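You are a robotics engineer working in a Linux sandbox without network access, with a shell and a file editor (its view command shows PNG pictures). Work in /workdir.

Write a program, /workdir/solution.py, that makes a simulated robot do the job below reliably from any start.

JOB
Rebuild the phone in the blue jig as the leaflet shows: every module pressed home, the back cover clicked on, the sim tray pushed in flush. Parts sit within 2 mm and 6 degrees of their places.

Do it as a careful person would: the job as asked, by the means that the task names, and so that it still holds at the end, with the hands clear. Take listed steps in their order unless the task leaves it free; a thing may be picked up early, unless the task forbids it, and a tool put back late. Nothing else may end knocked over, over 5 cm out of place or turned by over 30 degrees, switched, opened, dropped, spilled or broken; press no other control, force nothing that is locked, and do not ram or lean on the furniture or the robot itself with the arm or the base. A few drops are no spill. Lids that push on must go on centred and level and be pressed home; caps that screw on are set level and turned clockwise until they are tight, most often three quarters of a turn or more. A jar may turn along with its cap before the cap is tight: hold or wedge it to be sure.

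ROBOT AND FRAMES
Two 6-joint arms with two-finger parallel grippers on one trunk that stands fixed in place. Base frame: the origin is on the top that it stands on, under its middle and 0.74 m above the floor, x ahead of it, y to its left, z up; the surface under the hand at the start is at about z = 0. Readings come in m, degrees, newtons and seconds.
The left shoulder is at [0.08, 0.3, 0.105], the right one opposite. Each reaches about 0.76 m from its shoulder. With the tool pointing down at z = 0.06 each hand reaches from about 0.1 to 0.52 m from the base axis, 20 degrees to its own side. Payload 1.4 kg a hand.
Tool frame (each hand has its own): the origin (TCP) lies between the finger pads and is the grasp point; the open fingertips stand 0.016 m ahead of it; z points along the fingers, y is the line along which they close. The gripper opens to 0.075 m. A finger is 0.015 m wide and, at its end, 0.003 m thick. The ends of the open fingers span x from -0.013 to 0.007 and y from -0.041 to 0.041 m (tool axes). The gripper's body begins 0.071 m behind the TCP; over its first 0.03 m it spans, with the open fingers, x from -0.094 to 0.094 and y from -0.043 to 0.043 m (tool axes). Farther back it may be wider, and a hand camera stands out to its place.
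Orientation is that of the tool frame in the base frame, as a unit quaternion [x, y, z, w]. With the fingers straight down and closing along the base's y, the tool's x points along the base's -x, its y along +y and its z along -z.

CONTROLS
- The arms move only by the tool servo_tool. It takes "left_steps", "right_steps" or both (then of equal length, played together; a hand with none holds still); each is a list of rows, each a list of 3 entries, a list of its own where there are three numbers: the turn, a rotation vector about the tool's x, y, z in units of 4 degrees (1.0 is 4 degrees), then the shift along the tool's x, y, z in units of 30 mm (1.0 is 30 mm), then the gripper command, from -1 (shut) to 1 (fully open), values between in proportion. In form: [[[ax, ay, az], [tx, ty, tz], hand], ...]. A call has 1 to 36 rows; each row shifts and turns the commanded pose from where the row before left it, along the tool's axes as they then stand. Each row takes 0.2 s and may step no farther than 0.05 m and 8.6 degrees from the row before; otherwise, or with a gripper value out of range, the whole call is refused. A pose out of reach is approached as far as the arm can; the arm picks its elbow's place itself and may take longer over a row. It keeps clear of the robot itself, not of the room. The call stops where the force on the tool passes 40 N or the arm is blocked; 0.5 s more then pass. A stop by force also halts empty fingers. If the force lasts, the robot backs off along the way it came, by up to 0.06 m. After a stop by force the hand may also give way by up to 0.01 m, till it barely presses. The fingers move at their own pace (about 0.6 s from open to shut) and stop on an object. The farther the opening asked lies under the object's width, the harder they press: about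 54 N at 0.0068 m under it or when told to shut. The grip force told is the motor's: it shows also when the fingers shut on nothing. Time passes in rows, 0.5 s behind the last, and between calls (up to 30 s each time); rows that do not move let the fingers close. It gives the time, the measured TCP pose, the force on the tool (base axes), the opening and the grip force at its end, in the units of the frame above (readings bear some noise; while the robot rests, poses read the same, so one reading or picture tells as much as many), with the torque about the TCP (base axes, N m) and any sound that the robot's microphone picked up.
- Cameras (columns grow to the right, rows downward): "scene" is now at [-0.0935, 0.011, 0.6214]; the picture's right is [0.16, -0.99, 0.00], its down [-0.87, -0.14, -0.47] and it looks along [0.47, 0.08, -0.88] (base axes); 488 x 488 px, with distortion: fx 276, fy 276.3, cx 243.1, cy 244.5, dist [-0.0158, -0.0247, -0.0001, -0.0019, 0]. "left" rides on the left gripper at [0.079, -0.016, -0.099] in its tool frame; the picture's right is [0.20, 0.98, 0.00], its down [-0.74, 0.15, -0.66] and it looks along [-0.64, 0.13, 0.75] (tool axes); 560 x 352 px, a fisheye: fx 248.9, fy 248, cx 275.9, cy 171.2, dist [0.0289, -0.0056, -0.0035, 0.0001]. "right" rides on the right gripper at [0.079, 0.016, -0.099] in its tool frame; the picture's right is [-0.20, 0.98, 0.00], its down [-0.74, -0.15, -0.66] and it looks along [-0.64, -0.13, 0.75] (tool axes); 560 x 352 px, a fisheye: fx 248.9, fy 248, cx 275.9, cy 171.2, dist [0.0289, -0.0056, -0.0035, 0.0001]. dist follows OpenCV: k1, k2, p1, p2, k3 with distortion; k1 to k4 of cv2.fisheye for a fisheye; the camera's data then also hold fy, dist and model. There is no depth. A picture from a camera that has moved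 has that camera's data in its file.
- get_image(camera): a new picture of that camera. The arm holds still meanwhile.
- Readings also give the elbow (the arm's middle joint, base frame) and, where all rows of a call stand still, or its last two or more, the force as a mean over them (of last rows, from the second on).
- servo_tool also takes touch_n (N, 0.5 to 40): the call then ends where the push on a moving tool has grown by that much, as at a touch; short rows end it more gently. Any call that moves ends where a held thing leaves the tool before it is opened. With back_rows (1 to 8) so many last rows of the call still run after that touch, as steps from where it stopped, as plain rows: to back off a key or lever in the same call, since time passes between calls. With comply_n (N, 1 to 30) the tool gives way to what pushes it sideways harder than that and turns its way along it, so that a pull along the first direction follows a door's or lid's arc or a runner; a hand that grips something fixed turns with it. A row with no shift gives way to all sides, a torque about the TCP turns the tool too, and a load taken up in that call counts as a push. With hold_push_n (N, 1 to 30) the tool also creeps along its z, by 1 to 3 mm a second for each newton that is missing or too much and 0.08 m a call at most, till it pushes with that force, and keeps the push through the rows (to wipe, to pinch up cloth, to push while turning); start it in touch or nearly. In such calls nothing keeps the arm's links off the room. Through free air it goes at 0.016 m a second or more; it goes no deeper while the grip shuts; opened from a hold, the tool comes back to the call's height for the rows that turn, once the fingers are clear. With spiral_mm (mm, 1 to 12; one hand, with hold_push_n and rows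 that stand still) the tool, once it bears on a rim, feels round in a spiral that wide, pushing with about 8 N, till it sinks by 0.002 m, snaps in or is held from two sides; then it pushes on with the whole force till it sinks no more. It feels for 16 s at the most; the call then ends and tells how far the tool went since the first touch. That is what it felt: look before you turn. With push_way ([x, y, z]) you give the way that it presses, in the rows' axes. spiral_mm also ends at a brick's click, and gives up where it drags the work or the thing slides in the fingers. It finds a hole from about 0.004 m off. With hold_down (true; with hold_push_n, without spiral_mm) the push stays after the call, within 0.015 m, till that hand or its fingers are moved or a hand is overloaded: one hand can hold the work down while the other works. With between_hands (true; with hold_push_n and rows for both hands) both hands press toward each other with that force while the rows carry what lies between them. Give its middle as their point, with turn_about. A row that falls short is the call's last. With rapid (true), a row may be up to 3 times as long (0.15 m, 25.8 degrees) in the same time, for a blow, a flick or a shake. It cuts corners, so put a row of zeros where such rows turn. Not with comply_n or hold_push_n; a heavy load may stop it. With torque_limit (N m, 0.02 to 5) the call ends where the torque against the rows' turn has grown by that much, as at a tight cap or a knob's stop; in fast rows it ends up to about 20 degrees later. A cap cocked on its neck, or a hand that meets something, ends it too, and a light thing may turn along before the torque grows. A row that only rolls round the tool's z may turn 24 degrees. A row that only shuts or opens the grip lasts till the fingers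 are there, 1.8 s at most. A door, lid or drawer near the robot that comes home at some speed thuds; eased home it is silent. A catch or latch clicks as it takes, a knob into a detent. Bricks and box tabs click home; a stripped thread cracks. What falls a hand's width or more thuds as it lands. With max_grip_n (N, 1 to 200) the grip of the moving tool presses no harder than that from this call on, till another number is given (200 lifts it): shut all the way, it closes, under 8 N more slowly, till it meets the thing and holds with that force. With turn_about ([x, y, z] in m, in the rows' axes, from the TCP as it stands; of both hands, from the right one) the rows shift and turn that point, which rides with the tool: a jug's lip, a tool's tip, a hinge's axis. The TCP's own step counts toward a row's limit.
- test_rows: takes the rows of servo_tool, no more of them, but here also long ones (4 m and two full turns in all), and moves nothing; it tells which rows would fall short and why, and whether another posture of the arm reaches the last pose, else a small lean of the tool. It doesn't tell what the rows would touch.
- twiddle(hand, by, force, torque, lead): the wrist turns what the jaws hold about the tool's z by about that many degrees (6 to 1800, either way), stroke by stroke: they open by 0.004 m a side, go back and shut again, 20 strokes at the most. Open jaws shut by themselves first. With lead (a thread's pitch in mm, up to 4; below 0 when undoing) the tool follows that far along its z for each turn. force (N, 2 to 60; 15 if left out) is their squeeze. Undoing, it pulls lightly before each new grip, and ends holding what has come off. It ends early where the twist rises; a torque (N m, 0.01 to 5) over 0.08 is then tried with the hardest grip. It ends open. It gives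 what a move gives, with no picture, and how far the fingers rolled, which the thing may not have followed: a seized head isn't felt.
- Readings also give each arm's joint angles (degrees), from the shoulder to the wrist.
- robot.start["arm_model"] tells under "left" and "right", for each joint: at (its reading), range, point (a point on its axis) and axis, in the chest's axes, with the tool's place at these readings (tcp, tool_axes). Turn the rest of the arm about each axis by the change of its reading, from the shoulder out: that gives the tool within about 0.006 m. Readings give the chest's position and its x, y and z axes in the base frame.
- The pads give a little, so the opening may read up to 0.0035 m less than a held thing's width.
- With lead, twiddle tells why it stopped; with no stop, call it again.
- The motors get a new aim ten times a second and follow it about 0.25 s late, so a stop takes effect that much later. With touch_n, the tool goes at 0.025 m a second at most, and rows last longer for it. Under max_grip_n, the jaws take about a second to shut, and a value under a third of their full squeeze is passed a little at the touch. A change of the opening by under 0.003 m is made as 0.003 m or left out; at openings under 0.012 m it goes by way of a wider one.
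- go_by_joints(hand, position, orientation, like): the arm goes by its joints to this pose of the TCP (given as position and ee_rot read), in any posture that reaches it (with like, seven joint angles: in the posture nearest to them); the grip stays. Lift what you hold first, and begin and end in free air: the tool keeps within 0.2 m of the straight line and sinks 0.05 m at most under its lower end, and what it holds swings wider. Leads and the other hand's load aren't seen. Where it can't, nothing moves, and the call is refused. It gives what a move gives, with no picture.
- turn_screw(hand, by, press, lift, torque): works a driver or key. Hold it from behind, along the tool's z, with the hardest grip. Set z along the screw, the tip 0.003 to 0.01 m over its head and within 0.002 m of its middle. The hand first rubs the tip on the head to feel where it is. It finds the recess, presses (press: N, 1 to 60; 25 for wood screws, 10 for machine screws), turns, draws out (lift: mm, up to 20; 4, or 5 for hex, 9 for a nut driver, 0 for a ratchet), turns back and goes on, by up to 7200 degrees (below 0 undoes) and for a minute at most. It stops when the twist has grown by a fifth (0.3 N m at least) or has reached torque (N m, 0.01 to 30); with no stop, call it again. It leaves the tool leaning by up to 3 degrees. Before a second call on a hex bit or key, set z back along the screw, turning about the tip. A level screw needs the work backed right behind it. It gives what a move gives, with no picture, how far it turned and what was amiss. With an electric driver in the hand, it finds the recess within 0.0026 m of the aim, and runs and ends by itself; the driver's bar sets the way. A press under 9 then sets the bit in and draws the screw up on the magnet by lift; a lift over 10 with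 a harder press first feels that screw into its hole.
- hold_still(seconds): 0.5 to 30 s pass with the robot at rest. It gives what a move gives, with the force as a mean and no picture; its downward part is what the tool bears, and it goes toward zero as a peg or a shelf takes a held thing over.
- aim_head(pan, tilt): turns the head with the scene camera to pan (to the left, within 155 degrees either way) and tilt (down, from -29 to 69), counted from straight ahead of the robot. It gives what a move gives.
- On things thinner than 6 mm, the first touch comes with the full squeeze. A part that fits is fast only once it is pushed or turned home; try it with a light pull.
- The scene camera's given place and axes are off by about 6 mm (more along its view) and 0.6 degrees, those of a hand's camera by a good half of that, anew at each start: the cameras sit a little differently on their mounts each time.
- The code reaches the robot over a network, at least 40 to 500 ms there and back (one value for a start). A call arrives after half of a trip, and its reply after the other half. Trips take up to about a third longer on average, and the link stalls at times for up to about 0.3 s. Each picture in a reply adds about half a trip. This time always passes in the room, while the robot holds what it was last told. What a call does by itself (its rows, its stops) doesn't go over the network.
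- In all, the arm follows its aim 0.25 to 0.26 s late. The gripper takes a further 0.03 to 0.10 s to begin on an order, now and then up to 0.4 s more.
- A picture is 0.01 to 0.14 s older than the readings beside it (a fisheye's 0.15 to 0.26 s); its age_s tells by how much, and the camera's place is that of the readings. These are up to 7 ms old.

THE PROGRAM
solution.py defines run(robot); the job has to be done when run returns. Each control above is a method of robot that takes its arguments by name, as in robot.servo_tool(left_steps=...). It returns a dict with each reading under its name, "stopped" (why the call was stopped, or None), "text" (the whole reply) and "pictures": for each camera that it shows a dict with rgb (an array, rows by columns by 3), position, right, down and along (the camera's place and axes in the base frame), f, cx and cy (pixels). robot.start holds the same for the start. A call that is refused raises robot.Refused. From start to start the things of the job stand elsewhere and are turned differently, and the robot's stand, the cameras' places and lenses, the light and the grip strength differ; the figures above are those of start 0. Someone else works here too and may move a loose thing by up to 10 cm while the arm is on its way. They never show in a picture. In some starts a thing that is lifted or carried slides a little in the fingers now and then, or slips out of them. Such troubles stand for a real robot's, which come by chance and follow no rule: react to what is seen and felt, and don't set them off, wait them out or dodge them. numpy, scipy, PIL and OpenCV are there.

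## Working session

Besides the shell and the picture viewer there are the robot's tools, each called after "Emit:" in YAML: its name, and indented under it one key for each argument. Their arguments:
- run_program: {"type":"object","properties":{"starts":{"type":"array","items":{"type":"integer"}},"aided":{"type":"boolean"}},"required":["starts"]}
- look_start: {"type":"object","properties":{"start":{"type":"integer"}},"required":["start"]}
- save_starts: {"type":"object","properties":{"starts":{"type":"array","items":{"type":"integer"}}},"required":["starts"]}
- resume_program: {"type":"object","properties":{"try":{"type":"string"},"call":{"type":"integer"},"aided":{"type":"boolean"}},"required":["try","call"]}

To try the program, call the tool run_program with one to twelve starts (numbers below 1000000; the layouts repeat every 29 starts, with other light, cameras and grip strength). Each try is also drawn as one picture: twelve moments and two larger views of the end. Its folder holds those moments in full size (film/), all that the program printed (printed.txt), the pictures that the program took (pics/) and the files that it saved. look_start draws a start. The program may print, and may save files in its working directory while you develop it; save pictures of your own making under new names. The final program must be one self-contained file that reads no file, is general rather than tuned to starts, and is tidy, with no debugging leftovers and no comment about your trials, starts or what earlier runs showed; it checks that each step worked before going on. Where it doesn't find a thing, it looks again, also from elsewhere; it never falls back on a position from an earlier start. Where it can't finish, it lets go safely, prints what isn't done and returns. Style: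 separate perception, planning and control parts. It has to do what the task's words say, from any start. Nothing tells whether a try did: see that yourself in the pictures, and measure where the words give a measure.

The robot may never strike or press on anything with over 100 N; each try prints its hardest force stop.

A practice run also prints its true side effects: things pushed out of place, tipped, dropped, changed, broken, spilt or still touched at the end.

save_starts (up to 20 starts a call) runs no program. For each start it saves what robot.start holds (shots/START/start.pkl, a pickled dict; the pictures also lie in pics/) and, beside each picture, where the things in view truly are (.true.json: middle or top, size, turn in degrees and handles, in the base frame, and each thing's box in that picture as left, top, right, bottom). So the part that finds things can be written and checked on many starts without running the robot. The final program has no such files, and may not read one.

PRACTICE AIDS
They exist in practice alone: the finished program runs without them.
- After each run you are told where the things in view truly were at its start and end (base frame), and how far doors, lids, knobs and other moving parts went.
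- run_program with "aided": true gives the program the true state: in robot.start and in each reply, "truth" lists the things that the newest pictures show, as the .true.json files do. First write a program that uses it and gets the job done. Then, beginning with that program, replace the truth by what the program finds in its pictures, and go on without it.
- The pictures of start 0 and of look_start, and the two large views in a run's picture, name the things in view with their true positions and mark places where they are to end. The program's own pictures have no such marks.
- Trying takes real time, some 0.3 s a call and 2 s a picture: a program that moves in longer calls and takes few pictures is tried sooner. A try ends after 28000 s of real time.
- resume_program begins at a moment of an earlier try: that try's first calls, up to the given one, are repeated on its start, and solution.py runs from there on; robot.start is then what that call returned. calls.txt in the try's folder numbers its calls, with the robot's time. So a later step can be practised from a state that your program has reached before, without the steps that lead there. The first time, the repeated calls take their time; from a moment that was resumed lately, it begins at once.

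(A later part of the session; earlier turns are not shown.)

View /workdir/runs/048_start265/film.png

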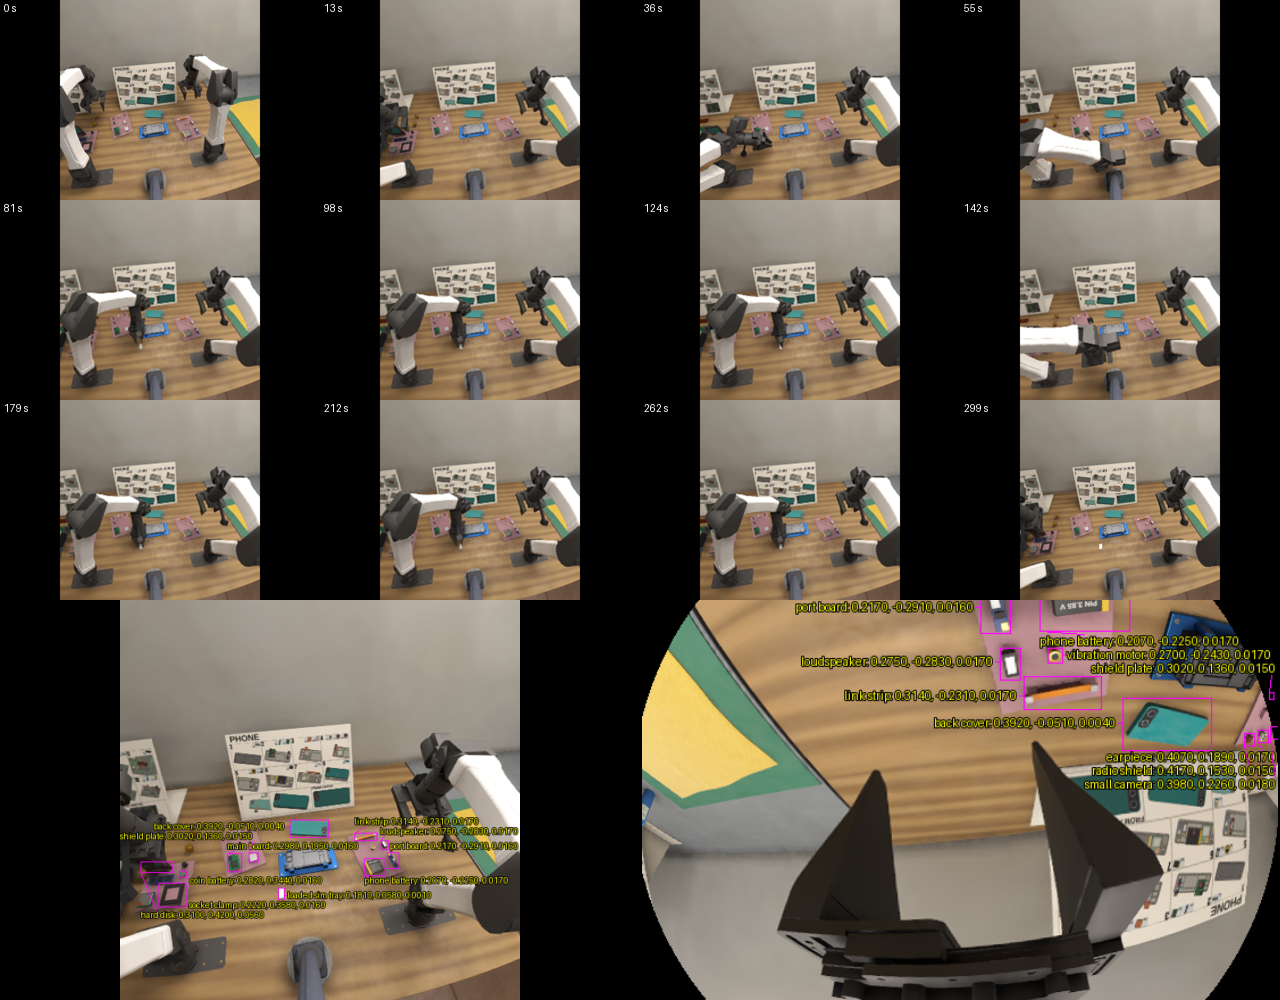

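```bash
cd /workdir; wc -l src/*.py; cat src/g_plan.py
```

```text
   153 src/a_geometry.py
   203 src/b_models.py
   370 src/c_vision.py
   162 src/d_search.py
   148 src/e_estimate.py
   389 src/f_scene.py
   232 src/g_plan.py
   176 src/h_control.py
   518 src/i_job.py
  2351 total


# ----------------------------------------------------------------------------
# Planning: which hand takes a part, and how.
# ----------------------------------------------------------------------------

class Trouble(Exception):
    """A step did not work."""


TRAVEL_HEIGHT = 52.0
SEARCH_HEIGHT = 80.0
LEAST_ROOM = 3.0
LEAST_OVERLAP = 1.4
HOVER = 1.2
LETTING_GO = 4.0
GENTLE_FALL, GREATEST_FALL = 22.0, 45.0
ROUGH_PITCHES = (-35, -25, -12, 0, 12, 25, 35)
PROUD = 1.2  # how high a part that snaps in rests until it is pressed
PARKING = {"left": hand_pose((245, 330, 145), 0, 15), "right": hand_pose((245, -330, 145), 0, 15)}


@dataclass(eq=False)
class Grasp:
    """A hand, which of a part's grips it uses, its tip's pose in the part's frame, the part's width
    between the fingers, how much higher they could hold it, their opening as they come down,
    and whether they have to go down until they touch what the part lies on."""
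    side: str
    kind: int
    pose: np.ndarray
    width: float
    spare: float
    cost: float
    opening: float = WIDEST
    touching: bool = False

    def likeness(self, other):
        """What it costs to try this after another one has failed."""
        return 4 * (self.kind == other.kind) + 6 * (np.linalg.norm(turn_of(inverse(self.pose) @ other.pose)) < 8)


def leaning_pose(point, yaw, pitch):
    """Tip pose whose lower corner is at the point's height."""
    return raised(hand_pose(point, yaw, pitch), 0.4 * TIP_LENGTH * abs(np.sin(np.radians(pitch))))


def on_its_corner(tip, point):
    """A tip pose, moved so that the fingertips' lowest spot is at a point."""
    corner = 0.4 * TIP_LENGTH * np.sign(tip[2, 0].round(1)) * tip[:3, 0]
    return pose(point + corner - tip[:3, 3]) @ tip


def overhang(tip, points):
    """How far below the fingertips the lowest of some points hangs, which are given in the tip's axes."""
    return -(points @ tip[2, :3]).min()


def headroom(relief, tip, narrowest, widest):
    """How far a tip pose must be raised for the fingers to clear the relief at these openings."""
    points = []
    for height in (0, 1, 2, 4, 7, 11, 16, 22, 30):
        along = np.arange(TIP_LENGTH / 2, -TIP_LENGTH / 2 - 0.9 * height - 0.1, -0.75)
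        across = np.arange(narrowest / 2 + 0.3, widest / 2 + 3.5 + 0.19 * height, 0.5)
        points.append(np.stack(np.meshgrid(along, np.r_[across, -across], -height), -1).reshape(-1, 3))
    points = carry(tip, np.vstack(points))
    return float((relief(points) - points[:, 2]).max())


def strain(scene, side, tips):
    """Cost of working at each set of tip poses, for the arm and for the gripper's nearness to tall things.
    It is infinite where a pose is out of reach, at its own height or at that of travel,
    or brings the wrist close to the table or to the other hand."""
    tips = np.array([[[tip, at_height(tip, max(TRAVEL_HEIGHT, tip[2, 3]))] for tip in row] for row in tips])
    chain, angles = scene.estimate.chains[side], scene.estimate.angles(side, tips)
    room, wrist = chain.room(angles).min((1, 2)), chain.wrist(angles)
    apart = np.linalg.norm(wrist[..., :2] - PARKING[side][:2, 3] * (1, -1), axis=-1)
    barred = (room < LEAST_ROOM) | ((wrist[..., 2] < 90) | (apart < 160)).any((1, 2))
    stretch = np.nan_to_num(np.clip(85 - angles[..., 2], 0, None)).max((1, 2))
    sideways = np.nan_to_num(np.clip(abs(angles[..., 4] - 90) - 45, 0, None)).max((1, 2))
    body = (GRIPPER_BODY @ np.swapaxes(tips[:, :, 0, :3, :3], -1, -2)) + tips[:, :, :1, :3, 3]
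    crowding = (scene.skyline(body) - body[..., 2]).clip(0, 100).max((1, 2))
    return np.where(barred, np.inf, 0.15 * stretch + sideways + np.clip(8 - room, 0, None) + 0.3 * crowding)


def with_hands(scene, ways, places):
    """Grasps of some ways to hold a part, by each hand that can hold it so at all of these places, best first."""
    found = []
    for side in PARKING if ways else ():
        costs = strain(scene, side, [[place @ way[1] for place in places] for way in ways])
        found += [Grasp(side, *way[:4], way[4] + cost) for way, cost in zip(ways, costs) if cost < np.inf]
    return sorted(found, key=lambda grasp: grasp.cost)


def grasps(scene, part, places):
    """The ways to hold a part at all of these places, best first."""
    ways = []
    for rank, grip in enumerate(part.grips):
        flank = carry(flat_pose(*grip.point, grip.yaws[0]), (0, grip.width / 2 - 0.4, 0))
        spare = part.height(flank) - grip.point[2] - LEAST_OVERLAP
        for yaw, pitch in product(grip.yaws, grip.pitches):
            cost = 10 * rank + 0.8 * abs(pitch - grip.pitches[0])
            ways.append((rank, leaning_pose(grip.point, yaw, pitch), grip.width, spare, cost))
    return with_hands(scene, ways, places)


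def with_room(grasp, place, relief):
    """A grasp raised and narrowed until the fingers clear what is around the part; None if they cannot."""
    tip, options = place @ grasp.pose, []
    for gap, handicap in ((8 + 0.1 * grasp.width, 0), (LETTING_GO, 0.5)):
        opening = min(grasp.width + gap, WIDEST)
        lift = headroom(relief, tip, grasp.width, opening)
        options.append((max(lift, 0) + handicap, lift, opening))
    _, lift, opening = min(options)
    if lift > grasp.spare:
        return None
    touching, upward = lift > grasp.spare - 2 * HOVER, tip[2, :3] * (1, 0, 1)
    shift = (lift if touching else max(lift + HOVER, 0)) * upward / (upward @ upward)
    return replace(grasp, pose=grasp.pose @ pose(shift), opening=opening, touching=touching)


def viewpoints(scene, centre, height):
    """Hands and tip poses from which to search around a place, the easiest and most different first."""
    found = []
    for yaw in range(-180, 180, 45):
        tips = [flat_pose(*centre[:2], 0, yaw) @ hand_pose((ahead, 0, height), 0, pitch)
                for ahead, pitch in ((20, -10), (20, 0), (-10, 0), (-50, 0), (-110, 0))]
        outlines = np.array([carry(tip, hand_outline(WIDEST)) for tip in tips])
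        clear = (outlines[..., 2] > scene.skyline(outlines)).all(1)
        options = [(cost + 4 * rank if clear[rank] else np.inf, side, rank) for side in PARKING
                   for rank, cost in enumerate(strain(scene, side, [[tip] for tip in tips]))]
        cost, side, rank = min(options)
        if cost < np.inf:
            found.append((cost + 10 * (yaw % 90 > 0), side, tips[rank]))
    return [entry[1:] for entry in sorted(found, key=lambda entry: entry[0])]


def stopovers(scene, part, here, seat):
    """Free places on the table to set a part down and take it anew, best first."""
    outline = np.array([(x, y, 0) for x in np.linspace(-0.5, 0.5, 5) for y in np.linspace(-0.5, 0.5, 9)]) * part.size
    shifts = sorted(np.mgrid[-300:301:15, -300:301:15].reshape(2, -1).T, key=np.linalg.norm)
    found = []
    for turn in (45, -45, 75, -75, 110, -110, 0):
        places = [flat_pose(*(here[:2, 3] + shift), 0, yaw_of(here) + turn) for shift in shifts]
        room = scene.clearance(part, np.array([carry(place, outline) for place in places])).min(1)
        for place in [place for place, free in zip(places, room) if free > 20][:60:6]:
            legs = [grasps(scene, part, ends) for ends in ((here, place), (place, seat))]
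            if all(legs):
                distance = np.linalg.norm(place[:2, 3] - here[:2, 3])
                found.append((legs[0][0].cost + legs[1][0].cost + 0.05 * distance, place))
    return [place for _, place in sorted(found, key=lambda entry: entry[0])]


def body_clears(scene, part, tips):
    """For each tip pose, whether the gripper's body stays over the table and over all that stands on it."""
    points = np.array([carry(tip, GRIPPER_BODY) for tip in tips])
    return (points[..., 2] > scene.ceiling(part, points) + 4).all(-1)


def rough_grasps(scene, part, place):
    """The ways to hold a part however it lies: by two sides of its main block, in the middle or near an end."""
    size, slopes, ways = np.r_[part.size[:2], part.solids[0].cage[-1, 2]], abs(place[2, :3]), []
    for axis in [axis for axis in (0, 1) if slopes[axis] < 0.72 and size[axis] < WIDEST - 8] or [2]:
        along, upright = sorted({0, 1, 2} - {axis}, key=lambda other: slopes[other])
        end = max(size[along] / 2 - 6, 0) * (axis < 2)
        for shift, across, pitch in product({-end, 0, end}, (place[:3, axis], -place[:3, axis]), ROUGH_PITCHES):
            yaw, roll = np.degrees([np.arctan2(-across[0], across[1]), np.arcsin(across[2])])
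            middle = flat_pose(*carry(place, size * (0, 0, 0.5) + shift * np.eye(3)[along]), yaw)
            tip = middle @ pose(turn=(roll, 0, 0)) @ on_its_corner(hand_pose((0, 0, 0), 0, pitch), np.array([0, 0, -5]))
            spare = 5 + max(size[upright] / 2 - LEAST_OVERLAP, 0)
            cost = 0.1 * abs(pitch) + 0.15 * max(pitch, 0) + 0.3 * abs(roll) + 2 * (shift != 0)
            if body_clears(scene, part, [tip])[0]:
                ways.append((len(part.grips) + axis, inverse(place) @ tip, size[axis], spare, cost))
    relief = scene.relief(part)
    return list(filter(None, (with_room(grasp, place, relief) for grasp in with_hands(scene, ways, [place]))))


def leanings(part, grasp):
    """Costs and tip poses over the origin that turn a held part toward face up, as low as the table allows; best first.
    A thick part may be left on its side, but a thin one has to be turned past upright."""
    load, hand, found = carry(inverse(grasp.pose), part.skin), hand_outline(grasp.opening), []
    for pitch, roll in product(range(-80, 81, 5), (0, 35, -35)):
        tip = pose(turn=(roll, 0, 0)) @ hand_pose((0, 0, 0), 0, pitch)
        height = max(overhang(tip, load), overhang(tip, GRIPPER_BODY) + 7, overhang(tip, hand) + 2)
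        fall, tilt = height - overhang(tip, load), tilt_of(tip @ inverse(grasp.pose))
        lacking = tilt - 80 - np.degrees(np.arctan2(part.size[2], np.ptp(load @ tip[2, :3])))
        if fall < GREATEST_FALL:
            cost = np.hypot(tilt, 15) + 6 * max(lacking, 0) + 0.3 * fall + max(fall - GENTLE_FALL, 0)
            found.append((cost, raised(tip, height)))
    return sorted(found, key=lambda entry: entry[0])


def turnovers(scene, part, tried, near):
    """Grasps of a part that lies awkwardly, each with a tip pose to let it go at a free place; best first."""
    spots = np.mgrid[180:WORK_AREA[1]:20, WORK_AREA[2]:WORK_AREA[3]:20].reshape(2, -1).T
    room = scene.clearance(part, spots) - part.size.max() / 2
    penalties = 0.03 * np.linalg.norm(spots - near[:2], axis=1) + 0.4 * (45 - room).clip(0)
    stands = [(penalties[index], flat_pose(*spots[index], 0, yaw))
              for index in penalties.argsort()[:60:3] if room[index] > 10 for yaw in range(-180, 180, 30)]
    plans = [(cost + grasp.cost + sum(map(grasp.likeness, tried)), grasp, tip)
             for grasp in rough_grasps(scene, part, scene.place_of(part)) for cost, tip in leanings(part, grasp)[:5:2]]
    for _, grasp, tip in sorted(plans, key=lambda plan: plan[0]) if stands else ():
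        tips = [stand @ tip for _, stand in stands]
        costs = strain(scene, grasp.side, [[tip] for tip in tips]) + [penalty for penalty, _ in stands]
        costs[~body_clears(scene, part, tips)] = np.inf
        yield from ((grasp, tips[index]) for index in costs.argsort()[:6:5] if costs[index] < np.inf)


def release_height(part, grasp, tip, relief):
    """How far over its seat to let a part go, so that neither it nor the opening fingers knock on the phone.
    The cover gets the most room, since what a knock shifts under it cannot be seen."""
    touching = max(DECK - part.seat[2], PROUD * part.snaps)
    room = 6.5 if part is BACK_COVER else 2 + part.size.max() / 70
    return max(headroom(relief, tip, grasp.width, grasp.width + LETTING_GO) + 2.3, touching + room)


def pressing_pose(tip, point, solids):
    """A tip pose, moved so that the shut fingers bear on the solids over a point."""
    return on_its_corner(tip, np.r_[point[:2], surface(solids, np.array([point[:2]], float))])


def pushing_poses(seat):
    """Tip poses at which the side of the shut fingers, held upright, has pushed the tray home."""
    end = seat @ pose((-SIM_TRAY.size[0] / 2, 0, -3.5), (0, -13, 0))
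    return [end @ hand_pose((-2.7, 0, 0), yaw, pitch) @ pose((2.5, 0, 0))
            for pitch in (0, 10, -10, 20, -20) for yaw in ACROSS_X]


def overlooking_poses(seat):
    """Tip poses from which the camera looks down on the tray's outer end."""
    end = carry(seat, (-SIM_TRAY.size[0] / 2, 0, 0))
    return [hand_pose((*end[:2], TRAVEL_HEIGHT), yaw_of(seat) + yaw, pitch)
            for pitch in (0, 15) for yaw in (0, 25, -25, 50, -50)]
```

```bash
cd /workdir; cat dev/exp25.py; cat build.sh
```

```text
WANT = {}
def leanings(part, grasp):
    load, hand, found = carry(inverse(grasp.pose), part.skin), hand_outline(grasp.opening), []
    for pitch in range(-70, 71, 5):
        tip = hand_pose((0, 0, 0), 0, pitch)
        height = max(overhang(tip, load) + WANT['fall'], overhang(tip, GRIPPER_BODY) + 7, overhang(tip, hand) + 2)
        fall, tilt = height - overhang(tip, load), tilt_of(tip @ inverse(grasp.pose))
        cost = 3 * abs(tilt - WANT['tilt']) + abs(fall - WANT['fall']) + 0.2 * abs(pitch)
        found.append((cost, raised(tip, height)))
    return sorted(found, key=lambda entry: entry[0])[:1]
def main(robot):
    job = Job(robot); instrument(job, robot, snaps=False); job.begin(); S = job.scene
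    number = int(os.getcwd().split('start')[-1]); rng = np.random.default_rng(number)
    part = [SHIELD_PLATE, SIM_TRAY, MAIN_BOARD, BATTERY][number % 4]; name = 'phone battery' if part is BATTERY else part.name
    real_find = job.find
    def find(part, centre):
        robot.hold_still(seconds=0.5); c, yaw, tilt, _ = true_of(robot, name)
        if 10 < tilt < 170 or c[2] > 6: return real_find(part, c * (1, 1, 0))
        S.note(part, flat_pose(c[0], c[1], part.size[2] / 2, yaw - 180 * (tilt > 90)) @ pose(turn=(180 * (tilt > 90), 0, 0)) @ inverse(part.centre))
    job.find = find; t0 = time.time(); bad = 0
    for k in range(14):
        turn = rng.choice([40, 50, 60, 70]); WANT.update(fall=rng.choice([25, 35, 45, 60]), tilt=turn if tilt_of(S.place_of(part)) < 90 else 180 - turn)
        try:
            job.tried[part].clear(); job.turn_over(part, job.seat(part))
        except job.mishaps as t:
            log('TROUBLE', t); bad += 1
            if bad > 2: break
            try: job.find = real_find; job.recover(part); job.find = find
            except job.mishaps as t: break
        if time.time() - t0 > 800: break
    job.retire()
#!/bin/bash
# build.sh [experiment]  : with an argument appends the harness and dev/<experiment>.py; without, strips the dev lines
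cd /workdir
if [ -n "$1" ]; then cat src/*.py dev/harness.py dev/$1.py > solution.py
else cat src/*.py | grep -vE '^ *log\(|# dev$' > solution.py; fi
python -m py_compile solution.py && rm -rf __pycache__
```

```bash
cd /workdir; cat src/i_job.py
```

```text
# ----------------------------------------------------------------------------
# Control: the steps of the job.
# ----------------------------------------------------------------------------

ATTEMPTS = 8
LIKELY, CERTAIN = 0.75, 1.15  # scores of a search
GRIP_FORCE = 15.0
RUN_UP = 24.0
MARGINS = (14.0, 5.0)  # of reach: ample and scant


class Job:
    """One hand works at a time, while the other waits out of the way."""

    def __init__(self, robot):
        start = robot.start
        self.robot = robot
        self.estimate = Estimate({side: Chain(start["arm_model"][side], start["chest position"]) for side in PARKING})
        self.scene = Scene(robot, self.estimate)
        self.sounds = []
        self.hands = {side: Hand(robot, side, self.estimate, self.sounds) for side in self.estimate.chains}
        self.busy = None
        self.grasp = self.taken_from = None
        self.tried = {part: [] for part in LEAFLET_ORDER}
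        self.mishaps = (Trouble, robot.Refused, ValueError, LookupError, cv2.error)

    # Getting about

    def seat(self, part):
        return self.estimate.place("jig") @ flat_pose(*part.seat)

    def take_turn(self, side=None):
        """Clear the other hand, or both, out of the way."""
        if self.busy not in (side, None):
            self.travel(self.hands[self.busy], PARKING[self.busy])
        self.busy = side
        return self.hands.get(side)

    def travel(self, hand, goal, opening=None):
        """Up, over and down to a goal, the higher the more of the hand or of its load hangs below the tips."""
        loads = [carry(where.pose, part.skin) for part, where in self.scene.parts.items() if where.holder == hand.side]
        lowest = max(overhang(tip, points) for tip in (hand.tip, goal) for points in (GRIPPER_BODY, *loads))
        height = TRAVEL_HEIGHT + max(lowest - 7, 0)
        if hand.tip[2, 3] < height - 12:
            hand.move(at_height(hand.tip, height), pace=10)
        route = [at_height(tip, height) for tip in (hand.tip, goal) if tip[2, 3] < height - 3]
        hand.move(*route, goal, opening=opening)

    def align(self, hand, goal, look, tolerance, tries=4):
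        """Move and look in turns until the hand is at a goal, which the looks may shift."""
        for _ in range(tries):
            hand.settle(goal(), np.multiply(tolerance, 0.8))
            look()
            if np.less(hand.miss(goal()), tolerance).all():
                return True
        return False

    def reachable(self, side, tips, margin=MARGINS[0]):
        """Whether a hand can come down to all of these poses, with a margin toward its shoulder and the trunk."""
        hand, route = self.take_turn(side), []
        for tip in tips:
            above = at_height(tip, max(TRAVEL_HEIGHT, tip[2, 3]))
            inward = [hand.chain.points[0, :2], (0, 0)] - tip[:2, 3]
            route += [above, *(pose((*(margin * way / np.linalg.norm(way)), -3)) @ tip for way in inward), above]
        return hand.can_reach(*route)

    def first_reachable(self, ways, places):
        """The first of some grasps that its hand can bring to all of these places with ease, or else at all."""
        for margin, grasp in product(MARGINS, islice(ways, 14)):
            if self.reachable(grasp.side, [place @ grasp.pose for place in places], margin):
                return grasp
        return None

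    def from_slot_side(self, tips):
        """The first of some poses in the jig's frame that a hand can come up to from the slot's side, and that hand."""
        for margin, tip, side in product(MARGINS, tips, sorted(self.hands, key=lambda side: side != self.busy)):
            route = [self.estimate.place("jig") @ pose((-out, 0, 0)) @ tip for out in (RUN_UP, 0)]
            if strain(self.scene, side, [route])[0] < np.inf and self.reachable(side, route[:1], margin):
                return self.hands[side], tip
        raise Trouble("no hand gets at the phone from the slot's side")

    # Looking

    def begin(self):
        """Lift the hands over whatever stands near them, and get to know them and the table."""
        for side, hand in self.hands.items():
            hand.move(pose((*(hand.tip - PARKING[side])[:2, 3], 0)) @ PARKING[side], PARKING[side], opening=WIDEST)
            first = self.robot.start["pictures"][side]["rgb"].astype(np.float32)
            if not (self.scene.calibrate(hand, first) or self.scene.calibrate(hand, hand.picture())):
                raise Trouble(f"the {side} camera does not show its fingers")
        self.survey()

    def survey(self):
        """With the hands away, find the large things on the table, if need be with the head turned."""
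        self.take_turn()
        in_use = {"jig"} | {where.holder for where in self.scene.parts.values()
                            if where.holder in FIXTURES or not where.astray}
        picture = self.scene.overview()
        missing = self.scene.survey(picture, [name for name in (*FIXTURES, BACK_COVER.name) if name in in_use])
        for turn in (20, -20):
            missing = missing and self.scene.survey(self.scene.overview(turn), missing)
        self.scene.chart(picture)
        never_seen = [name for name in FIXTURES if name not in self.scene.from_afar]
        if never_seen:
            raise Trouble(f"the {never_seen[0]} is nowhere to be seen")

    def look(self, hand, fixture, part=None, freedom=None):
        """Make sure of a fixture. Returns a part's pose on its holder, or None if it does not show there."""
        for _ in range(2):
            sighting = self.scene.look(hand, fixture, part, freedom)
            if sighting.fixture:
                return sighting.part
        raise Trouble(f"the {fixture} is not where it was")

    def watch_part(self, hand, part):
        """See that a part lies where it is thought to, and follow it if it has shifted."""
        where = self.scene.parts[part]
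        seen = self.look(hand, where.holder, part, ASTRAY if where.astray else LYING)
        if seen is None:
            raise Trouble(f"the {part.name} is not where it was")
        self.scene.follow(part, seen, hand.camera[:3, 3])

    def watch_load(self, hand, part):
        """Look at the jig, and follow the held part if it has slid in the fingers."""
        seen = self.look(hand, "jig", part, abs(np.kron(np.eye(2), self.scene.parts[part].pose[:3, :3].T)) @ HELD)
        if seen is not None:
            self.scene.follow_slide(part, seen, inverse(hand.mount)[:3, 3])

    def visits(self, centre, height):
        """Bring a camera to one view of a place after another."""
        for side, tip in viewpoints(self.scene, centre, height):
            if self.reachable(side, [tip]):
                self.travel(self.hands[side], tip, WIDEST)
                yield self.hands[side]

    def confirm(self, part, guess):
        """Look closely at what may be a part, until it is clear how it lies. Returns a score and its pose."""
        centre, views, guesses, best = (guess @ part.centre)[:3, 3], [], [guess], (0, guess)
        for hand in islice(self.visits(centre, TRAVEL_HEIGHT), 4):
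            views.append(View(self.scene, hand, part))
            guesses += [place for _, place in views[-1].candidates(centre, 10 + part.size.max() / 2)[:3]]
            best, *others = verdicts(views, guesses)
            rival = max([0.6] + [score for score, place in others if not alike(part, place, best[1], 8, 30)])
            log("confirm", [(round(a, 2), (b @ part.centre)[:3, 3].round(), round(yaw_of(b)), round(tilt_of(b))) for a, b in [best, *others][:5]])
            if (best[0] - rival) * len(views) > 0.45 or len(views) > 1 and best[0] < 0.5:
                break
        return best

    def find(self, part, centre):
        """Search for a part around a place from several sides, and then farther off.
        What looks like it where something else has always stood counts for less."""
        examined, best = [], (0, None)
        around = [carry(flat_pose(*centre, turn), (SEARCH_RADIUS, 0, 0)) for turn in range(0, 360, 45)]
        for middle, count in [(centre, 4)] + [(middle, 1) for middle in around]:
            for hand in islice(self.visits(middle, SEARCH_HEIGHT), count):
                candidates = View(self.scene, hand, part).candidates(middle, SEARCH_RADIUS)
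                log("search", [(round(a, 2), (b @ part.centre)[:3, 3].round(), round(yaw_of(b)), round(tilt_of(b))) for a, b in candidates[:5]])
                for score, guess in candidates[:3]:
                    spot = (guess @ part.centre)[:3, 3]
                    if score > LIKELY and all(np.linalg.norm(spot - other) > 8 for other in examined):
                        examined.append(spot)
                        score, place = self.confirm(part, guess)
                        if score > LIKELY:
                            best = best_first([best, (score - 0.45 * self.scene.was_taken(place), place)])[0]
                        if best[0] > CERTAIN:
                            return self.scene.note(part, best[1])
            if best[0] > LIKELY:
                break
        if best[1] is None:
            raise Trouble(f"the {part.name} is nowhere to be seen")
        self.scene.note(part, best[1])

    # Taking and setting down

    def choose(self, part, places):
        """The best grasp with which a hand can take a part at the first place and bring it to the others."""
        relief, tried = self.scene.relief(part), self.tried[part]
        ways = sorted(grasps(self.scene, part, places), key=lambda way: way.cost + sum(map(way.likeness, tried)))
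        return self.first_reachable(filter(None, (with_room(way, places[0], relief) for way in ways)), places)

    def pick(self, part, grasp):
        """Come down over a part, looking on the way, grip it and lift it."""
        hand = self.take_turn(grasp.side)

        def goal():
            return self.scene.place_of(part) @ grasp.pose

        def look():
            self.watch_part(hand, part)

        self.travel(hand, at_height(goal(), TRAVEL_HEIGHT), grasp.opening)
        look()
        self.tried[part].append(grasp)
        hand.move(at_height(goal(), carry(self.scene.place_of(part), part.skin)[:, 2].max() + 6))
        look()
        self.align(hand, lambda: raised(goal(), 1.5 * HOVER * grasp.touching), look, (0.9, 0.6))
        if grasp.touching:
            hand.move(raised(goal(), -2), pace=2, free=False)
        self.grasp, self.taken_from = grasp, self.scene.place_of(part)
        if not hand.close_on(grasp.width, GRIP_FORCE):
            hand.grip(grasp.opening)
            raise Trouble(f"the fingers missed the {part.name}")
        self.tried[part].pop()
        off = twist_of(inverse(goal()) @ hand.tip) * (1, 0, not grasp.touching, 0, 1, 0)
        log("held off", off)
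        self.scene.parts[part] = Whereabouts(hand.side, inverse(grasp.pose @ pose(off[:3], off[3:])))
        hand.move(raised(hand.tip, 12), pace=6)

    def set_down(self, part, place):
        """Lay the held part down at a place."""
        hand, held = self.hands[self.grasp.side], self.scene.parts[part].pose
        self.travel(hand, raised(place, 8) @ inverse(held))
        hand.move(raised(place, -2) @ inverse(held), pace=2, free=False)
        self.scene.note(part, at_height(hand.tip @ held, place[2, 3]))
        hand.grip(self.grasp.opening, ease=1)
        hand.move(hand.tip @ pose((0, 0, -20)), pace=8)

    def shift(self, part, grasp, place):
        """Take a part and lay it down elsewhere."""
        self.pick(part, grasp)
        self.tried[part].append(grasp)
        self.set_down(part, place)

    def stop_over(self, part, seat):
        """Move a part to a place from which a hand can bring it to its seat. Returns whether there is one."""
        here = self.scene.place_of(part)
        for place in stopovers(self.scene, part, here, seat)[:8]:
            grasp = self.choose(part, [place, seat]) and self.choose(part, [here, place])
            if grasp:
                self.shift(part, grasp, place)
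                return True
        return False

    def turn_over(self, part, seat):
        """Take a part however it lies, turn it toward face up, let it go at a free place and see how it has landed."""
        for grasp, tip in islice(turnovers(self.scene, part, self.tried[part], seat[:3, 3]), 24):
            if self.reachable(grasp.side, [self.scene.place_of(part) @ grasp.pose, raised(tip, TRAVEL_HEIGHT), tip]):
                log("TURN", grasp.side, grasp.kind, twist_of(grasp.pose), grasp.spare, "tip", tip[:3, 3], tip[:3, 2], "tilt", tilt_of(tip @ inverse(grasp.pose)))
                self.shift(part, grasp, tip @ inverse(grasp.pose))
                return self.find(part, tip[:3, 3] * (1, 1, 0))
        raise Trouble(f"no hand can take the {part.name} where it lies")

    def fetch(self, part):
        """Take a part so that it can be put in. If it does not lie well for that, lay it anew first."""
        for _ in range(ATTEMPTS):
            here, seat = self.scene.place_of(part), self.seat(part)
            if part is SIM_TRAY:
                seat = seat @ pose((-part.size[0] - 12, 0, 0))
            grasp = tilt_of(here) < 25 and self.choose(part, [here, seat])
            if grasp:
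                return self.pick(part, grasp)
            if not (tilt_of(here) < 25 and self.stop_over(part, seat)):
                self.turn_over(part, seat)
        raise Trouble(f"the {part.name} does not come to lie face up")

    # Building in

    def stance(self, part):
        """A hand and a pose from which to work on a part that is in the phone."""
        grasp = self.first_reachable(grasps(self.scene, part, [self.seat(part)]), [self.seat(part)])
        if grasp is None:
            raise Trouble(f"no hand gets at the {part.name}'s seat")
        return grasp

    def lay_in(self, part):
        """Let the held part go just over its seat."""
        hand, where = self.take_turn(self.grasp.side), self.scene.parts[part]

        def goal(height):
            return raised(self.seat(part), height) @ inverse(where.pose)

        def look():
            self.watch_load(hand, part)

        def drop():
            return release_height(part, self.grasp, goal(0), self.scene.relief(part))

        self.travel(hand, at_height(goal(0), TRAVEL_HEIGHT - 5))
        look()
        hover = max(drop() + 1.5, RIM + 3.5 - part.seat[2])
        hand.move(goal(hover + 2))
        self.align(hand, lambda: goal(hover), look, (0.9, 1.6), 2)
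        height = drop()
        log("drop", height, "hover", hover)
        if not any(self.align(hand, lambda: goal(height), look, tolerance) for tolerance in ((0.5, 1.25), (0.9, 1.5))):
            raise Trouble(f"the {part.name} does not come to rest over its seat")
        log("release", hand.tip[:3, 3] - goal(height)[:3, 3])
        hand.grip(self.grasp.width + LETTING_GO)
        self.scene.parts[part] = Whereabouts("jig", raised(flat_pose(*part.seat), PROUD * part.snaps))
        hand.move(raised(hand.tip, 12), pace=6)
        seen = self.look(hand, "jig", part, LANDED)
        if seen is not None and not near_seat(part, Whereabouts("jig", seen)):
            self.scene.parts[part].astray = True
            raise Trouble(f"the {part.name} has landed beside its seat")

    def bear_on(self, part, grasp, forces, spot=(0, 0)):
        """Push on a spot of a part in the phone with the shut fingers, with one force after another."""
        hand, seated = self.take_turn(grasp.side), flat_pose(*part.seat)
        self.scene.parts[part] = Whereabouts("jig", seated)
        tip = pressing_pose(seated @ grasp.pose, np.add(part.seat[:2], spot), self.scene.solids_of("jig"))

        def goal(height):
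            return raised(self.estimate.place("jig") @ tip, height)

        hand.shut()
        if hand.miss(goal(0))[0] > 15:
            self.travel(hand, goal(15))
        hand.move(goal(8))
        self.align(hand, lambda: goal(5), lambda: self.look(hand, "jig"), (0.9, 1.5))
        hand.move(goal(-2), pace=3, free=False)
        log("touch", (hand.tip - goal(0))[:3, 3])
        hand.push(forces @ self.estimate.place("jig")[:3, :3].T, until="snap")
        log("after", (hand.tip - goal(0))[:3, 3], self.sounds, abs(hand.slack).max())
        hand.move(raised(hand.tip, 15), pace=8)

    def ease_in(self, part, grasp, offset):
        """Take a part off its pocket's edge: stroke it inward from the sides to which it is off, or else from each."""
        reach, sides = np.minimum(part.size[:2] / 2 - 1.8, 12), np.array([(0, -1), (-1, 0), (0, 1), (1, 0)])
        off = sides @ offset[:2] > 0.6
        for side in sides[off] if off.any() else sides:
            forces = [(*-drag * side, -8) for drag in (0, 4, 6.5)[:2 + off.any()]]
            self.bear_on(part, grasp, np.array(forces), side * reach)

    def offset_of(self, part):
        """How far the top of a part in the phone is off its place. It takes several views to tell how high it is."""
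        top, lines = (0, 0, part.top), []
        self.scene.parts[part] = Whereabouts("jig", flat_pose(*part.seat))
        for hand in islice(self.visits(self.seat(part)[:3, 3], TRAVEL_HEIGHT), 5):
            seen = self.scene.look(hand, "jig", part, ASTRAY).part
            if seen is not None and near_seat(part, Whereabouts("jig", seen)):
                lines.append(((inverse(self.estimate.place("jig")) @ hand.camera)[:3, 3], carry(seen, top)))
            if len(lines) == 3:
                break
        if len(lines) < 2:
            self.scene.parts[part].astray = True
            raise Trouble(f"the {part.name} is not at its seat")
        log("HOME", part.name, len(lines), meeting_point(lines) - part.seat - top, true_of(self.robot, part.name))
        return meeting_point(lines) - part.seat - top

    def press(self, part, grasp, just_laid):
        """Press a part until it is heard to snap in or, if it has no catch, seen to lie in its seat.
        The battery is too broad for its tilt to show, so it is always eased in first."""
        offset = np.zeros(3)
        for attempt in range(0 if just_laid and part is not BATTERY else 1, 4):
            if attempt:
                self.ease_in(part, grasp, offset)
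            self.bear_on(part, grasp, part.pushes)
            if part.snaps and "snap" in self.sounds:
                return
            offset = self.offset_of(part)
            if is_home(offset) and not part.snaps:
                return
            if (attempt == 3 or attempt and offset[2] > 1.5) and self.take_out(part, offset):
                break
        raise Trouble(f"the {part.name} does not go home")

    def take_out(self, part, offset):
        """Take a part that is stuck off its place, to lay it in anew. Returns whether the fingers get at it."""
        self.scene.parts[part] = Whereabouts("jig", flat_pose(*part.seat + offset.clip((-9, -9, 0.5), (9, 9, 2.5))))
        grasp = self.choose(part, [self.scene.place_of(part), self.seat(part)])
        if grasp:
            self.pick(part, grasp)
        return grasp is not None

    def insert(self, part):
        """Put the held tray's inner end into its slot. It is aimed high, since a blocked end slides down."""
        hand, where = self.take_turn(self.grasp.side), self.scene.parts[part]

        def goal(out, height):
            return self.seat(part) @ pose((-part.size[0] - out, 0, height)) @ inverse(where.pose)

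        def look():
            self.watch_load(hand, part)

        def depth():
            return (inverse(self.seat(part)) @ hand.tip @ where.pose)[0, 3] + part.size[0]

        def enters(height):
            self.align(hand, lambda: goal(5, height), look, (0.5, 0.6))
            for out in range(2, -21, -3):
                hand.move(goal(out, height if out > -5 else 0.4), pace=2, free=False)
                log("insert", out, (hand.tip - goal(out, 0))[:3, 3])
                if depth() > 14.5 or depth() + out < -4.2:
                    break
            return depth() > 8 and hand.miss(goal(0, 0))[1] < 2.2

        self.travel(hand, goal(14, 2))
        look()
        if not any(enters(height) for height in (1, 1.8, 1.4, 2.5, 0.3, 1.8)):
            hand.move(goal(14, 2), pace=6)
            raise Trouble(f"the {part.name} does not go into its slot")
        self.scene.parts[part] = Whereabouts("jig", flat_pose(*part.seat) @ pose((depth() - part.size[0], 0, 0)))
        hand.grip(self.grasp.width + LETTING_GO)
        hand.move(pose(-24 * self.seat(part)[:3, 0]) @ hand.tip, pace=6)
        if self.look(hand, "jig", part, SLIDING) is None and self.is_flush(part):
            self.scene.parts[part] = Whereabouts("jig", flat_pose(*part.seat) @ pose((-part.size[0], 0, 0)), True)
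            raise Trouble(f"the {part.name} has not stayed in its slot")

    def is_flush(self, part):
        """Look from above whether the tray still sticks out."""
        hand, tip = self.from_slot_side(overlooking_poses(flat_pose(*part.seat)))
        self.travel(hand, self.estimate.place("jig") @ tip, WIDEST)
        self.look(hand, "jig")
        return not self.scene.sticks_out(hand, part)

    def push_flush(self, part):
        """Push the tray in with the shut fingers until it is seen to be flush. They rise a little
        as they push, since pressing the tray down would lever the phone out of the jig."""
        for height, force in ((0, 10), (2, 16), (3.5, 16), (3, 24)):
            hand, tip = self.from_slot_side(pushing_poses(flat_pose(*part.seat)))

            def goal(out):
                return self.estimate.place("jig") @ pose((-out, 0, height - out / 15)) @ tip

            hand.shut()
            if np.less(hand.miss(goal(RUN_UP)), (30, 15)).all():
                hand.move(goal(RUN_UP))
            else:
                self.travel(hand, goal(RUN_UP))
            self.align(hand, lambda: goal(RUN_UP - 3), lambda: self.look(hand, "jig"), (1, 1))
            for out in (15, 9, 3, -2):
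                hand.move(goal(out), pace=2, free=False)
            hand.push(np.outer((force / 2, force), self.seat(part)[:3, 0]))
            log("pushed", (hand.tip - goal(0))[:3, 3])
            hand.move(goal(15), pace=6)
            if self.is_flush(part):
                return
        raise Trouble(f"the {part.name} does not go in flush")

    def build_in(self, part):
        """Do whatever is left to do for a part, from where it is now."""
        where = self.scene.parts[part]
        if where.holder not in self.hands and not near_seat(part, where):
            self.fetch(part)
        held = self.scene.parts[part].holder in self.hands
        if held:
            (self.insert if part is SIM_TRAY else self.lay_in)(part)
        if part is SIM_TRAY:
            self.push_flush(part)
        else:
            self.press(part, self.grasp if held else self.stance(part), held)

    def recover(self, part):
        """After a mishap, find out anew where the part and everything else is.
        A part that is still in the hand is put back unless its grasp deserves another try."""
        hand = self.hands.get(self.scene.parts[part].holder)
        if hand and not hand.close_on(self.grasp.width, GRIP_FORCE):
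            self.scene.note(part, flat_pose(*hand.tip[:2, 3]), ())
            hand.grip(self.grasp.width + LETTING_GO)
        elif hand and self.grasp in self.tried[part]:
            self.set_down(part, self.taken_from)
        elif hand:
            self.tried[part].append(self.grasp)
        self.survey()
        where = self.scene.parts[part]
        if where.holder not in self.hands and (where.holder != "jig" or where.astray):
            self.find(part, self.scene.place_of(part)[:3, 3])

    def fit_in(self, part, lost=False):
        """Build a part in, starting over after each mishap."""
        for attempt in range(ATTEMPTS):
            try:
                if attempt or lost:
                    self.recover(part)
                return self.build_in(part)
            except self.mishaps as trouble:
                print(f"Trouble with the {part.name}: {trouble}")
                log("TROUBLE", part.name, trouble)
        raise Trouble(f"the {part.name} is still not in after {ATTEMPTS} attempts")

    def mend(self, parts):
        """If a part has been heard to pop out and not to snap back, press the parts once more, the latest first."""
        for part in [BACK_COVER] if BACK_COVER in parts else parts[::-1]:
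            if part.snaps and self.sounds.count("snap") - self.sounds.count("pop") < parts[-1].snaps:
                try:
                    self.bear_on(part, self.stance(part), part.pushes)
                except self.mishaps as trouble:
                    print(f"Trouble in pressing the {part.name} again: {trouble}")
        self.sounds.clear()

    def inspect(self, parts):
        """See that the parts which nothing holds are still in their seats, and put back any that is not."""
        for part in parts:
            try:
                if part.snaps or is_home(self.offset_of(part)):
                    continue
            except self.mishaps as trouble:
                print(f"Trouble in checking the {part.name}: {trouble}")
            self.fit_in(part, lost=True)

    def retire(self):
        """Put back what is still in a hand, and take the hands away."""
        for _ in range(3):
            try:
                for part, where in list(self.scene.parts.items()):
                    if where.holder in self.hands:
                        self.set_down(part, self.taken_from)
                return self.take_turn()
            except self.mishaps as trouble:
                print(f"Trouble in taking the hands away: {trouble}")


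def run(robot):
    job, done = Job(robot), []
    try:
        job.begin()
        for part in LEAFLET_ORDER:
            if part is BACK_COVER:
                job.inspect(done)
            job.fit_in(part)
            done.append(part)
            job.mend(done)
    except job.mishaps as trouble:
        print(f"Stopped, because {trouble}.")
        print("Not built in:", ", ".join(part.name for part in LEAFLET_ORDER[len(done):]))
    job.retire()
```

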